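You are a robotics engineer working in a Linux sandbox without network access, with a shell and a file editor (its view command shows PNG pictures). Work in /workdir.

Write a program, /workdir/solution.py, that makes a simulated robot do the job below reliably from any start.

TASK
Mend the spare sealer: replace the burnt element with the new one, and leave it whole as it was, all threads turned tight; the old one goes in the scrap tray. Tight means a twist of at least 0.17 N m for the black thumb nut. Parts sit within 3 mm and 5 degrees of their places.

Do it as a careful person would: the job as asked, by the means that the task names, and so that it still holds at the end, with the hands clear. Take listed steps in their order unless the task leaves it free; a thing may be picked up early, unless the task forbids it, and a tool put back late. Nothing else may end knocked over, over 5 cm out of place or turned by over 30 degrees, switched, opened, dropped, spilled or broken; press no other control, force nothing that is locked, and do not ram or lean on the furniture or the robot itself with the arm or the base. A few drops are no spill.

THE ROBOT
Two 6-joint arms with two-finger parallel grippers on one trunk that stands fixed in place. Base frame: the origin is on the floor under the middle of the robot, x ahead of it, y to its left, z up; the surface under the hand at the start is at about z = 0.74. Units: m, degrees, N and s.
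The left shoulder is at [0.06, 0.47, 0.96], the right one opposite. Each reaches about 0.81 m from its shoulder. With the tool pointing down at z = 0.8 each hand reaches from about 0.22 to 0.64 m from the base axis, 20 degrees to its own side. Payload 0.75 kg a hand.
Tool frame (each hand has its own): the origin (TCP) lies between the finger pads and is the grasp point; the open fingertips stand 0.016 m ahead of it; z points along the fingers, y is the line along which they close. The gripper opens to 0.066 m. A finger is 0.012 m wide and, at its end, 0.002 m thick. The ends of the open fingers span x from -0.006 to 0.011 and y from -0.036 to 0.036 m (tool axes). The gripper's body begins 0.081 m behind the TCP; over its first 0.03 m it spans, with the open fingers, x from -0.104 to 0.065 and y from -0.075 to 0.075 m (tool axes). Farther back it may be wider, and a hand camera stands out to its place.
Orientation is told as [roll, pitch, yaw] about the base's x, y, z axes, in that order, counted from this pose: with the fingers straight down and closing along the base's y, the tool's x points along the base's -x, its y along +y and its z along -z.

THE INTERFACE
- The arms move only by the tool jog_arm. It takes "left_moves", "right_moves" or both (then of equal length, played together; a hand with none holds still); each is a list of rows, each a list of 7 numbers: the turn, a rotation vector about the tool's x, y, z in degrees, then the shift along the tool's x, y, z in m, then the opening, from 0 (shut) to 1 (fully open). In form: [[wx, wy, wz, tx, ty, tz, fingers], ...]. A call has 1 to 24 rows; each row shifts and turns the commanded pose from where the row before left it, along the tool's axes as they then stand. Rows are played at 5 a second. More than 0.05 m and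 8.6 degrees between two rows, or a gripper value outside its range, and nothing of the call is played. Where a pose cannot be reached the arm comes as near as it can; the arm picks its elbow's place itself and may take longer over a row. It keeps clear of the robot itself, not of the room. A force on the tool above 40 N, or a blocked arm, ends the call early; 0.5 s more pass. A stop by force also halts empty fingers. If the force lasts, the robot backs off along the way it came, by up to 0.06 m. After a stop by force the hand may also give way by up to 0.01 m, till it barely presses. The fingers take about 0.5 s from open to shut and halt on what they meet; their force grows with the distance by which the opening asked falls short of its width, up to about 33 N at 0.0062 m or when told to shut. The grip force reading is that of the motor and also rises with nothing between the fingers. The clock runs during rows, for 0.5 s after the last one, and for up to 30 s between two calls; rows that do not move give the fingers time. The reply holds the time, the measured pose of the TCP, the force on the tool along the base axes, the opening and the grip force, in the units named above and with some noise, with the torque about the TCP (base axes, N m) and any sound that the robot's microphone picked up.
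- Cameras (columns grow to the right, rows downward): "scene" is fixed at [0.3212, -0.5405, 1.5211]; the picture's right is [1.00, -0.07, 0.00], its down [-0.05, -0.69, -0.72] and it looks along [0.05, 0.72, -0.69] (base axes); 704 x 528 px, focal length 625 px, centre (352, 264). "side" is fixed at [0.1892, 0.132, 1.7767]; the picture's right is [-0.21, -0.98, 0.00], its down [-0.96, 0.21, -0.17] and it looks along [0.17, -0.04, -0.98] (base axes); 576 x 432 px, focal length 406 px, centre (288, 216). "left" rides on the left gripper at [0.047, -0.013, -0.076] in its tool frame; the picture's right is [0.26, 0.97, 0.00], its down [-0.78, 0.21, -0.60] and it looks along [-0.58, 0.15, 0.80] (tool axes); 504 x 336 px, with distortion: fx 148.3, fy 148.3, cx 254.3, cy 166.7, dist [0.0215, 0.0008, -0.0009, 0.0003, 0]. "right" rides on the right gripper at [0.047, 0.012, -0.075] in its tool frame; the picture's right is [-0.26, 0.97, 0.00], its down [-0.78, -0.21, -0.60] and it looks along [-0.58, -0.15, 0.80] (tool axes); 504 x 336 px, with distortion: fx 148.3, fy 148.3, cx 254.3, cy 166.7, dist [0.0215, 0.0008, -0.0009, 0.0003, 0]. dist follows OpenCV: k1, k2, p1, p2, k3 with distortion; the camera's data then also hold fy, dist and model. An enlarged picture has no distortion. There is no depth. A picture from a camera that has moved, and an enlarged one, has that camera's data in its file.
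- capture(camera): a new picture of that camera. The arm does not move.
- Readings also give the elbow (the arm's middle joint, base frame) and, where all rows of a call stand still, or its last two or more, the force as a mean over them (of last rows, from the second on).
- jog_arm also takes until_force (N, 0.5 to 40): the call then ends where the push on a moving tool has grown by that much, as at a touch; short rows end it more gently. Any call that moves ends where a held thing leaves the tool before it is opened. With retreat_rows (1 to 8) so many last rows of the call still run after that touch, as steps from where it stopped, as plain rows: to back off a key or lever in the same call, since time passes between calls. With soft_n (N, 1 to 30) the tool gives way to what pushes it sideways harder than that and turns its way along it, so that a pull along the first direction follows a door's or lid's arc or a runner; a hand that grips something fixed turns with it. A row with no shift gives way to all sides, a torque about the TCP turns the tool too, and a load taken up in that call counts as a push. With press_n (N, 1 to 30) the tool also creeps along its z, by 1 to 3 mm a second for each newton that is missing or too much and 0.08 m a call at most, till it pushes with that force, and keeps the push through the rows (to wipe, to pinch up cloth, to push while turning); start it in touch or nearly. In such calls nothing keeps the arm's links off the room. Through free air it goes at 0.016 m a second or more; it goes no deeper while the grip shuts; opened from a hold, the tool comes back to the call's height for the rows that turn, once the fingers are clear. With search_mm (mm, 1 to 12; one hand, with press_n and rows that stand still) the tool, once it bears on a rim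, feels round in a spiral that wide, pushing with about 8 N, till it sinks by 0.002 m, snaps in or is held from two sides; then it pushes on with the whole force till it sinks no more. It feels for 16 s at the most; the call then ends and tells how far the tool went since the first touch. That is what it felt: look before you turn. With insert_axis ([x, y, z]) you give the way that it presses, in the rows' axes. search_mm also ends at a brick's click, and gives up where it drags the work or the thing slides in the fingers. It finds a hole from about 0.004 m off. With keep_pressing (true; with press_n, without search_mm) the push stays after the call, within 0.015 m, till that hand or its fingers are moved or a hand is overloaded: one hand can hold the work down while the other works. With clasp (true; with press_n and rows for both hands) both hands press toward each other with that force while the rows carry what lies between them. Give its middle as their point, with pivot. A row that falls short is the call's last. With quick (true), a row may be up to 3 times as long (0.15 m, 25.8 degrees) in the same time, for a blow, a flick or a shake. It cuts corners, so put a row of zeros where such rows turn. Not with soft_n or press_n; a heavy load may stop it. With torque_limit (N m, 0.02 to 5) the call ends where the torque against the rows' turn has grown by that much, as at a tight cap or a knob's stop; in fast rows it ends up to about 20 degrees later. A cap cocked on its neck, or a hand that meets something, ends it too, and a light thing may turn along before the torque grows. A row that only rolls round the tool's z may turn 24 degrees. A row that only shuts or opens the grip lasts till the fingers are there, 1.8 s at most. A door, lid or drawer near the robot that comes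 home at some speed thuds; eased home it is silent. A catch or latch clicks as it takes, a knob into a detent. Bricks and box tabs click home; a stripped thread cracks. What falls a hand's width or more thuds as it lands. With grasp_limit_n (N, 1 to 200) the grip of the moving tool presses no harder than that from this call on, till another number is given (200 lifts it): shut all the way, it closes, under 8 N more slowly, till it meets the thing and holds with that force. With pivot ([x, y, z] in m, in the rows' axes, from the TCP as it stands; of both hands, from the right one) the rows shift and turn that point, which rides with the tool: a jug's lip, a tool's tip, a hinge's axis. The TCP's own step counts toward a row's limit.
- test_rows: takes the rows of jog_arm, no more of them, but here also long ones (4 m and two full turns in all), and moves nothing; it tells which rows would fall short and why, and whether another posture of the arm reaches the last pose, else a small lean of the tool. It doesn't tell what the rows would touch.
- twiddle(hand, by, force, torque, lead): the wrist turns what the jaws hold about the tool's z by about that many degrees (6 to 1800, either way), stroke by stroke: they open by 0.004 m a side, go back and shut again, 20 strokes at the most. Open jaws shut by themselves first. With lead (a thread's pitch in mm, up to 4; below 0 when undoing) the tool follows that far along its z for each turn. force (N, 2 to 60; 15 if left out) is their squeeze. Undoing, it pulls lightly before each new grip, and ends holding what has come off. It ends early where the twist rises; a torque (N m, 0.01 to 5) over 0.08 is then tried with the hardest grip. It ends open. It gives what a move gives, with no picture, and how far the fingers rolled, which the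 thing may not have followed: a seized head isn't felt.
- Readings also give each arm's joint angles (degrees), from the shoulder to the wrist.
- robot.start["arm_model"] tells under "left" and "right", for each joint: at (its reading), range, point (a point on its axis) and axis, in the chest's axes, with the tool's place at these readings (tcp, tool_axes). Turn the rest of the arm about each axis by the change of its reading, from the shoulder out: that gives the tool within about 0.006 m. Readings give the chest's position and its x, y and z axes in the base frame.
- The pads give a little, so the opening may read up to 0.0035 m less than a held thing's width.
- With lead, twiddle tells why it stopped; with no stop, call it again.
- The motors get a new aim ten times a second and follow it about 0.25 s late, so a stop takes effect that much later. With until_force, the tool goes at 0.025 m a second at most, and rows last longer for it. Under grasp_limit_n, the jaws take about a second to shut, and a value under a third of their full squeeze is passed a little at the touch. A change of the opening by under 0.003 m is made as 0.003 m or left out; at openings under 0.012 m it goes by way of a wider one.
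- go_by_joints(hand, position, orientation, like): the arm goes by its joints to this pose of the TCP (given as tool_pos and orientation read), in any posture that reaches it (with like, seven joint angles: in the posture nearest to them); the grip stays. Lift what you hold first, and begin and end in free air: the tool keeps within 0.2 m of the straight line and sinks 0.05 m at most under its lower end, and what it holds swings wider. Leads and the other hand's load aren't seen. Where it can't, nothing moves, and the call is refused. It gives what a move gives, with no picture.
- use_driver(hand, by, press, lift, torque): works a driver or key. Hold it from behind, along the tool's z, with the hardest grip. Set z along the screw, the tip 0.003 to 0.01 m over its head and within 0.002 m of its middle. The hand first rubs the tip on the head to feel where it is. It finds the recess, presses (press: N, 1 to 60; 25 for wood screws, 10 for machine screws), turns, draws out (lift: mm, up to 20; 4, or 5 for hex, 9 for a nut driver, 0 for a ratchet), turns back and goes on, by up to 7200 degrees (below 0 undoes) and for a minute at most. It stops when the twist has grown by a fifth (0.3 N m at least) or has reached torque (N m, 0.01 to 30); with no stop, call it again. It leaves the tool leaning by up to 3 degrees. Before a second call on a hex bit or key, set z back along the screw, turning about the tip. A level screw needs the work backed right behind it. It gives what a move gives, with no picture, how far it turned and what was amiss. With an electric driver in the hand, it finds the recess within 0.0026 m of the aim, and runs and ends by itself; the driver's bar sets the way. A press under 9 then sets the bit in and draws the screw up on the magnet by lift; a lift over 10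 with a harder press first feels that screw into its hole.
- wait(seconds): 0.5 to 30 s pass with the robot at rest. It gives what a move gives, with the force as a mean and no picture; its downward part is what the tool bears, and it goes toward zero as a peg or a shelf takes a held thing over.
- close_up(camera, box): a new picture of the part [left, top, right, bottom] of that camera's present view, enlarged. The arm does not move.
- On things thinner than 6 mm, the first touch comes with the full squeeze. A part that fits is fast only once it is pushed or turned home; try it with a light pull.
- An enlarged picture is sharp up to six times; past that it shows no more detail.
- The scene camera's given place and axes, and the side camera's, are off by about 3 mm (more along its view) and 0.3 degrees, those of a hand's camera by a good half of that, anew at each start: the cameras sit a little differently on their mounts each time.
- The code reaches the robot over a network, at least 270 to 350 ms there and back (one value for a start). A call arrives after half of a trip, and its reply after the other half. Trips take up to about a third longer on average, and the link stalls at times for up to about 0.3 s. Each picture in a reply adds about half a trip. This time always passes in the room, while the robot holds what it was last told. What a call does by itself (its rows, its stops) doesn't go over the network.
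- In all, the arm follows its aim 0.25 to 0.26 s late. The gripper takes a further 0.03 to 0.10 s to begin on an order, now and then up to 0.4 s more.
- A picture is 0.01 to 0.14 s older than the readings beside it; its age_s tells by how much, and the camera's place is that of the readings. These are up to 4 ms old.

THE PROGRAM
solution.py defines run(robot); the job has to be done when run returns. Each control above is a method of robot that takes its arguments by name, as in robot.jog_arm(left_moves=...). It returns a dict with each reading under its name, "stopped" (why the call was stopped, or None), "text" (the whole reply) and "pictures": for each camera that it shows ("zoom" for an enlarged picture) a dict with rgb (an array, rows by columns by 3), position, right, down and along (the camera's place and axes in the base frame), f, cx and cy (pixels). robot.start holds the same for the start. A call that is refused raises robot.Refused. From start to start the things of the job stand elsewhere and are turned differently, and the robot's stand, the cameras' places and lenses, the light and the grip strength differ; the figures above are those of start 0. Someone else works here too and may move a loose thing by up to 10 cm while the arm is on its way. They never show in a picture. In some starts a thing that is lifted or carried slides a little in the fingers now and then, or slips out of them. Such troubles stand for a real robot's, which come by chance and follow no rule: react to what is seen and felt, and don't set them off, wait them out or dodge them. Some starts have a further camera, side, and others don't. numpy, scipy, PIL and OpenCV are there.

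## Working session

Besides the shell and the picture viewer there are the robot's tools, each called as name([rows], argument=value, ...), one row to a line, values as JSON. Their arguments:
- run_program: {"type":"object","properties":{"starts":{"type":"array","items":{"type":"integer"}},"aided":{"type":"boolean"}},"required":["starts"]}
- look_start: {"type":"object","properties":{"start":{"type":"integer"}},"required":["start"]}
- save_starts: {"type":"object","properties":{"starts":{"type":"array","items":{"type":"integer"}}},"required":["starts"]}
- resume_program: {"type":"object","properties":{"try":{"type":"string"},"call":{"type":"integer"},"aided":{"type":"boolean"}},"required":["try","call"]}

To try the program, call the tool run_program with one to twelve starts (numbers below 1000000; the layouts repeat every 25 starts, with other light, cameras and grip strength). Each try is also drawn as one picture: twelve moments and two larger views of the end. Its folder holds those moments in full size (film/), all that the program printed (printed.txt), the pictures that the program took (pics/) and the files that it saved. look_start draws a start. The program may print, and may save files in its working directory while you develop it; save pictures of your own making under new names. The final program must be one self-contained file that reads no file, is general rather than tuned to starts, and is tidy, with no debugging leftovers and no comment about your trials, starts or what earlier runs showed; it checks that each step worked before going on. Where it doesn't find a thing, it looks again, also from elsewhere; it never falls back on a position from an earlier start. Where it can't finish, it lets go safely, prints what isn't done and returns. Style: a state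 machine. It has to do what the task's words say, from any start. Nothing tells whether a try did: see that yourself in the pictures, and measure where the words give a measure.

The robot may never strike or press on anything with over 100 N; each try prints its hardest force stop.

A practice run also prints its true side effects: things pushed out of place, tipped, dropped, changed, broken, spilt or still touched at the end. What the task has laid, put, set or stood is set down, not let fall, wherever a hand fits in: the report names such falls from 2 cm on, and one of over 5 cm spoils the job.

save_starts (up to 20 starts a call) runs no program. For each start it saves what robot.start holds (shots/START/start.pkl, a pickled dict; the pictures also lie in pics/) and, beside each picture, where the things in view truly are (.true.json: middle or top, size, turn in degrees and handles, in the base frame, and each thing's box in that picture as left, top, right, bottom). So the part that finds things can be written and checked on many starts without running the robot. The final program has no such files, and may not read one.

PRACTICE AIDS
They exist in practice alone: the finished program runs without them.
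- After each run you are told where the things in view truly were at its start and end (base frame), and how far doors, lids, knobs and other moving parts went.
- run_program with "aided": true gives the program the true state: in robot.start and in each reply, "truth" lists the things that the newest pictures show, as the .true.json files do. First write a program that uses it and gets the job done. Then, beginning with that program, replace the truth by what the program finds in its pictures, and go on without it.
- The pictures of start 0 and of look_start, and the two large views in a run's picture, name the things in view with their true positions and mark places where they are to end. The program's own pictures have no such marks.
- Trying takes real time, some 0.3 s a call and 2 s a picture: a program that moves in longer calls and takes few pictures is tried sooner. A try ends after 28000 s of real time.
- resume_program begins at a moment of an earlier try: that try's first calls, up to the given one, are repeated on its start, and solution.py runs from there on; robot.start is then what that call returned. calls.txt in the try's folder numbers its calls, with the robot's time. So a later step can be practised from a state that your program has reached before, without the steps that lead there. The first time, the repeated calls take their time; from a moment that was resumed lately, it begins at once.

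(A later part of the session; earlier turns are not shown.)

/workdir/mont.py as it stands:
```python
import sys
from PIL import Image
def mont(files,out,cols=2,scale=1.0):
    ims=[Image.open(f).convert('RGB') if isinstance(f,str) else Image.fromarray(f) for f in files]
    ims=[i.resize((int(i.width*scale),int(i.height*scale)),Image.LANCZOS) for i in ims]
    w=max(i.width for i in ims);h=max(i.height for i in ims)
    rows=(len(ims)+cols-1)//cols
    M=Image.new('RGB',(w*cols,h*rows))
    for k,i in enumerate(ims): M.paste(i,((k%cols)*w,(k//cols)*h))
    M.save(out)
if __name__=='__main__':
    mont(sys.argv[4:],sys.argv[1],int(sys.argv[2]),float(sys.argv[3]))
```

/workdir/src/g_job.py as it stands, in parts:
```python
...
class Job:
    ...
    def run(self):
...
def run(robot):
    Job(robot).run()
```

View /workdir/runs/039_start431007/film.png

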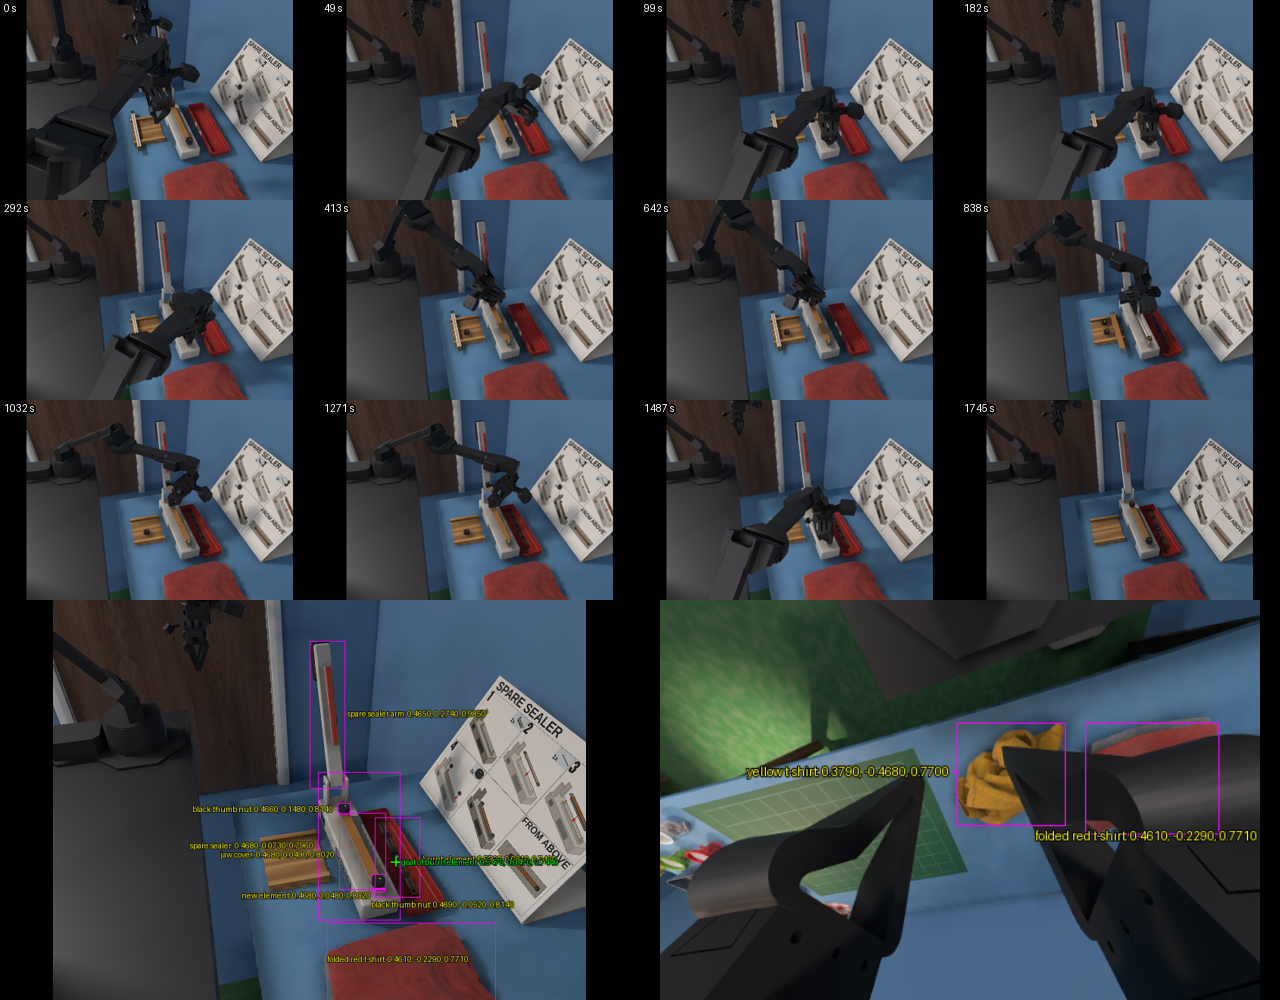

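```bash
cd /workdir && cat > /tmp/pp.py <<'EOF'
import sys,glob,os; sys.path.insert(0,'/workdir')
from mont import mont
import cv2,numpy as np
def pics(run,calls):
    ns=[int(l.split()[0]) for l in open(run+'/calls.txt') if 'close_up' in l]
    fs=sorted(glob.glob(run+'/pics/*_zoom.png'),key=lambda f:int(os.path.basename(f).split('_')[0])); out=[]
    for c in calls:
        im=cv2.resize(cv2.imread(fs[ns.index(c)])[...,::-1],(504,336)); im=(255*(im/255.)**.7).astype(np.uint8); cv2.putText(im,f'{run[-6:]} {c}',(4,20),0,.7,(255,255,0),2); out.append(im)
    return out
mont(pics('runs/039_start431007',[726,729,732,735,744,751,758,762])+pics('runs/039_start497006',[765,768,771,774,782,786,793,796]),'/tmp/a.png',4,.75)
EOF
python /tmp/pp.py
```

```text
(no output)
```

View /tmp/a.png

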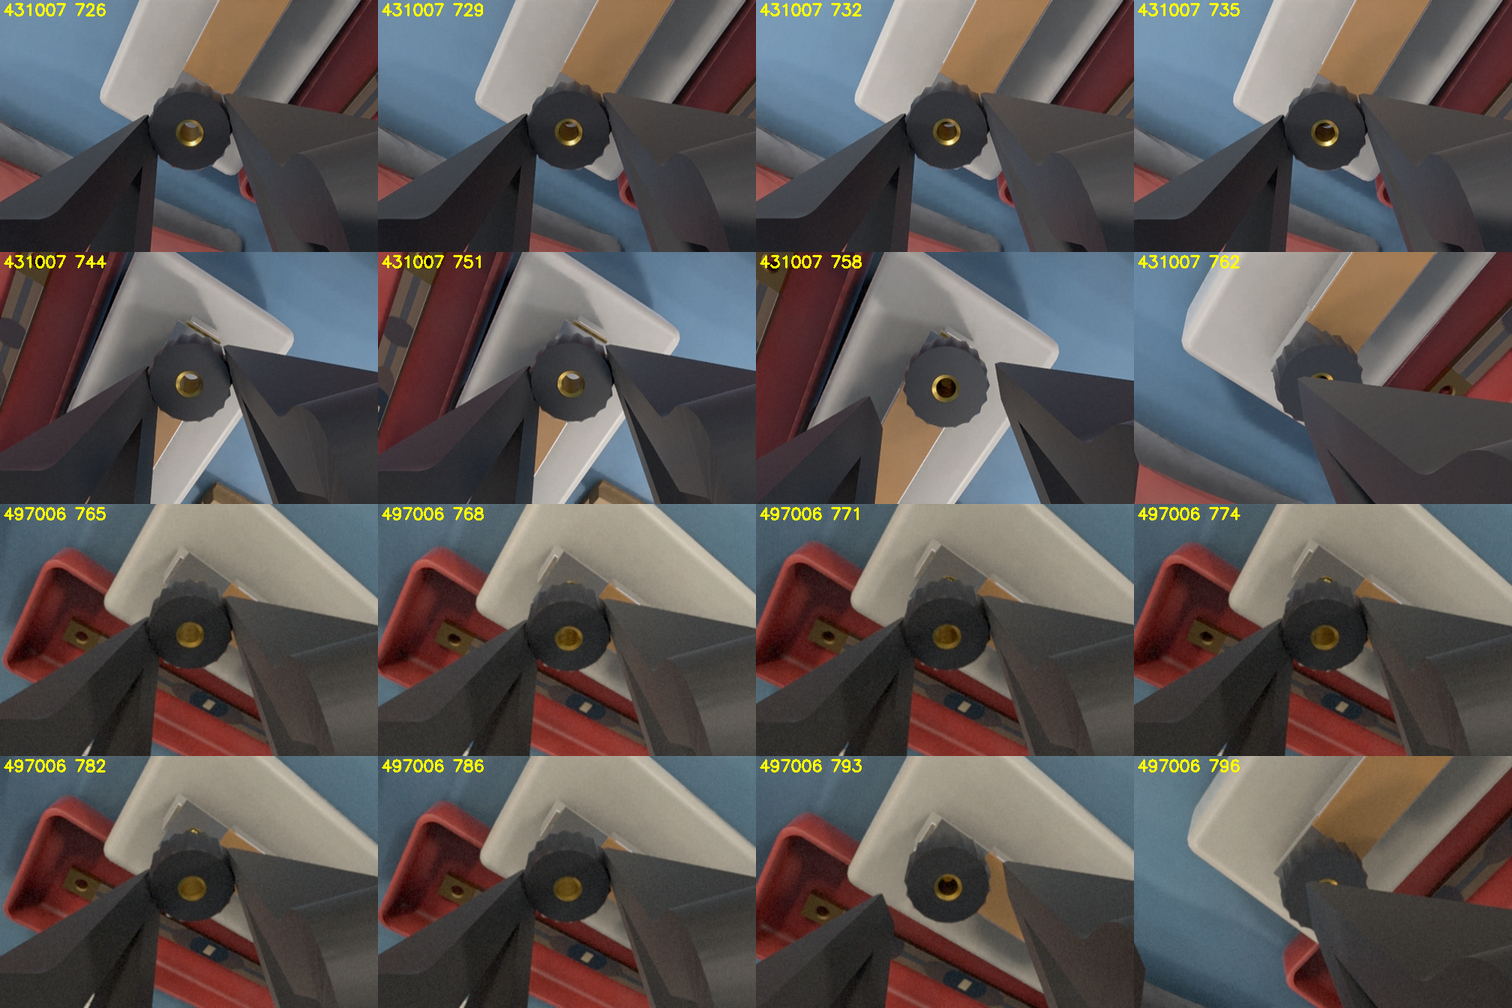

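```bash
cd /workdir && for s in 486004 529012; do echo == $s; grep go_by runs/039_start$s/calls.txt | tr '\n' ';'; echo; done; for d in runs/039_*; do echo $d $(grep -c go_by $d/calls.txt) $(cmp $d/solution.py solution.py && echo same); done
cat > /tmp/pq.py <<'EOF'
exec(open('/tmp/pp.py').read().split('mont(pics')[0])
from PIL import Image
out=[]
for d in sorted(glob.glob('runs/039_*')):
    im=np.array(Image.open(d+'/film.png').convert('RGB'))[720:1000,180:520].copy(); cv2.putText(im,d[-6:],(4,20),0,.6,(0,255,255),2); out.append(im)
mont(out,'/tmp/b.png',4,1.1)
out=[]
for s in (486004,529012):
    run=f'runs/039_start{s}'; L=[l.split() for l in open(run+'/calls.txt')]; G=[int(l[0]) for l in L if 'go_by' in l[-1] and int(l[0])>10]; C=[int(l[0]) for l in L if 'close_up' in l[-1]]
    for g in G:
        if all(abs(g-h)>12 or g==h for h in G) : out+=pics(run,[[c for c in C if c<g][-1]]+[c for c in C if c>g][:3])
mont(out,'/tmp/a.png',4,.75)
EOF
python /tmp/pq.py
```

```text
== 486004
3 2.0 s go_by_joints;5 4.5 s go_by_joints;507 902.8 s go_by_joints;528 932.9 s go_by_joints;885 1521.6 s go_by_joints;893 1531.0 s go_by_joints;1059 1899.0 s go_by_joints;1067 1910.5 s go_by_joints;
== 529012
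3 2.1 s go_by_joints;5 5.1 s go_by_joints;476 862.4 s go_by_joints;716 1311.6 s go_by_joints;723 1322.3 s go_by_joints;885 1681.7 s go_by_joints;892 1691.6 s go_by_joints;
runs/039_start407017 6 same
runs/039_start418023 6 same
runs/039_start429020 6 same
runs/039_start431007 6 same
runs/039_start442000 6 same
runs/039_start453001 6 same
runs/039_start464002 6 same
runs/039_start475003 6 same
runs/039_start486004 8 same
runs/039_start497006 6 same
runs/039_start508010 6 same
runs/039_start529012 7 same
```

View /tmp/a.png

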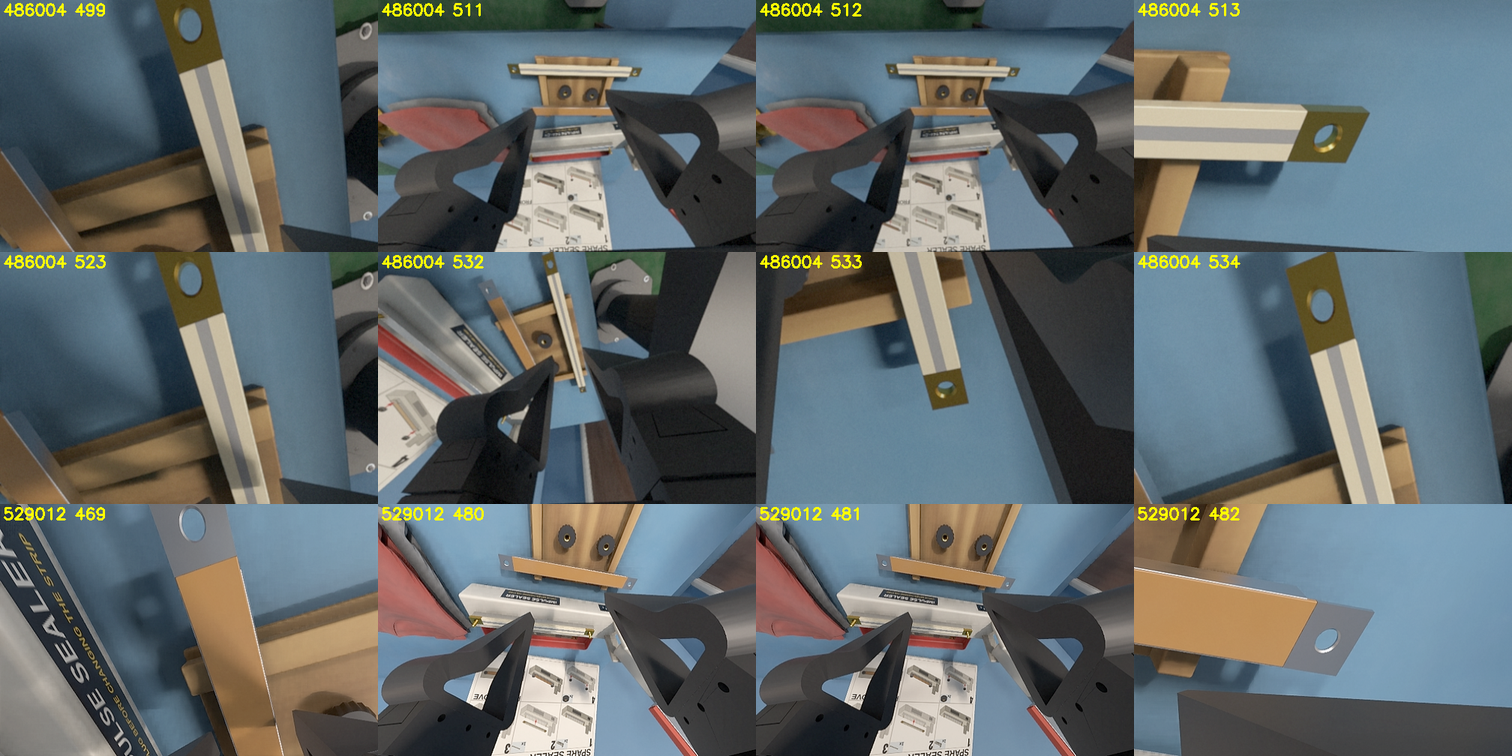

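View /tmp/b.png

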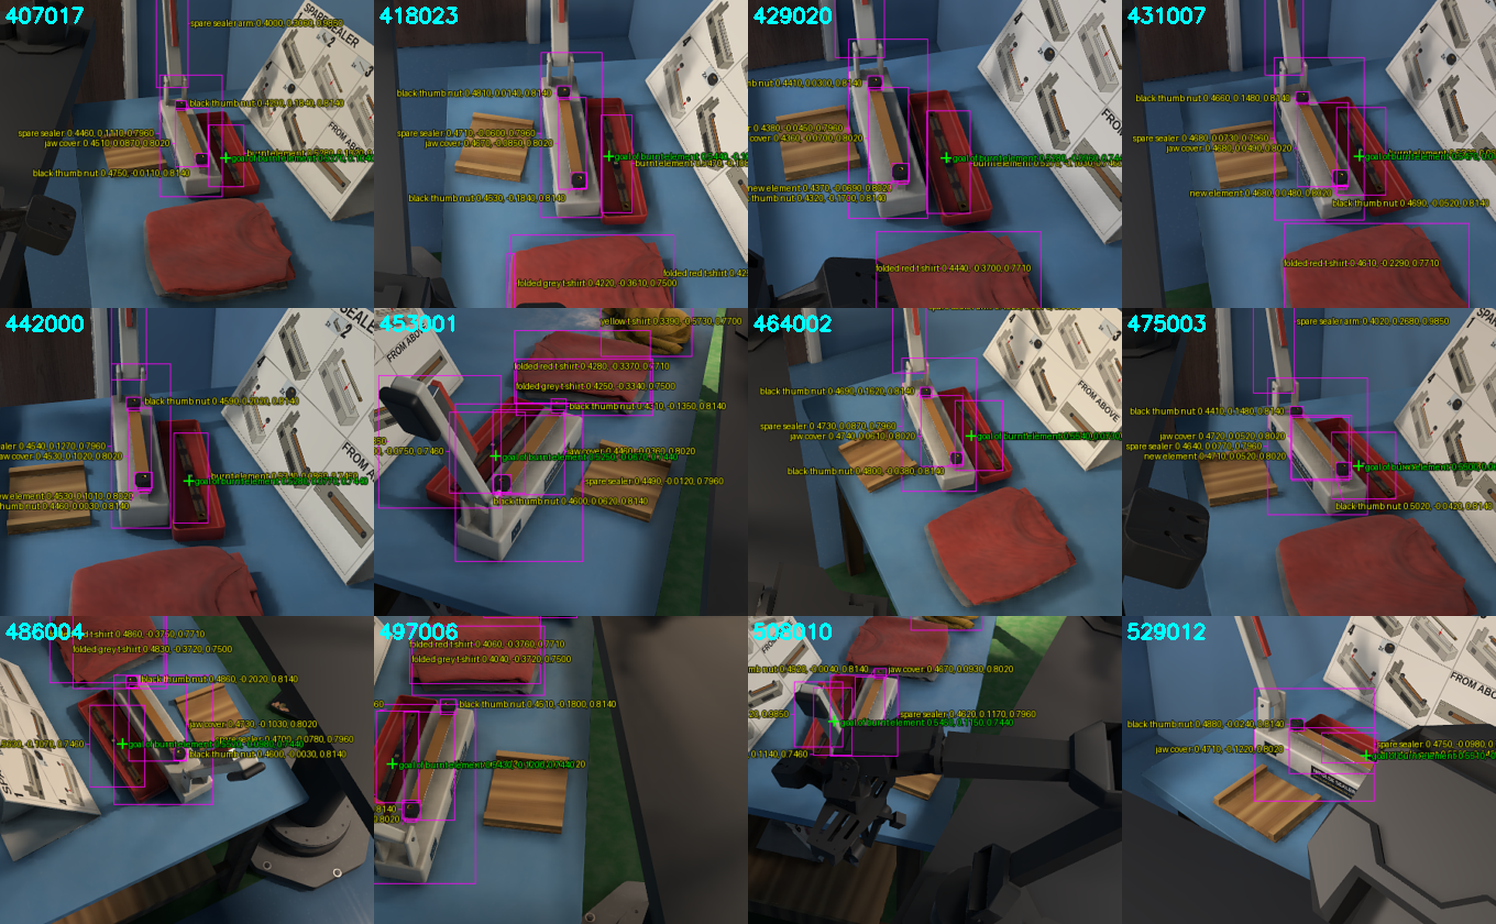

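```bash
cd /workdir && cmp solution.py bak/final_candidate3.py && echo same; sed -n 1,30p solution.py; grep -n -i "trial\|debug\|earlier\|truth\|pickle\|open(\|start [0-9]\|run [0-9]" solution.py; grep -n "#" solution.py | head -30
```

```text
same
"""Mend the spare sealer: nuts off, cover off, change the element, cover on, nuts tight."""
import copy
from itertools import product

import cv2
import numpy as np
from scipy.spatial.transform import Rotation

MM, DEG = 0.001, np.pi / 180
EX, EY, EZ = np.eye(3)
TABLE = 0.74
HANDS = ("left", "right")


class Trouble(Exception):
    """A step did not work; the state machine decides what to do about it."""


# ---------------------------------------------------------------- rigid motions

def unit(v):
    v = np.asarray(v, float)
    return v / (np.linalg.norm(v, axis=-1, keepdims=True) + 1e-12)


def turn(w):
    return cv2.Rodrigues(np.asarray(w, float))[0]


def frame(R=np.eye(3), p=(0, 0, 0)):
19:# ---------------------------------------------------------------- rigid motions
114:# ---------------------------------------------------------------- pictures
324:# ---------------------------------------------------------------- shapes, in mm
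325:# The sealer's frame lies on the table midway between the studs, x toward its free end, y away from the robot.
326:# Every other thing has its frame in the middle of its underside, x along its length.
465:# ---------------------------------------------------------------- the arms
726:# ---------------------------------------------------------------- what is where
996:# ---------------------------------------------------------------- keeping clear
1281:# ---------------------------------------------------------------- the job
1355:    # ------------------------------------------------------------ pieces of the states
1448:    # ------------------------------------------------------------ the states
```

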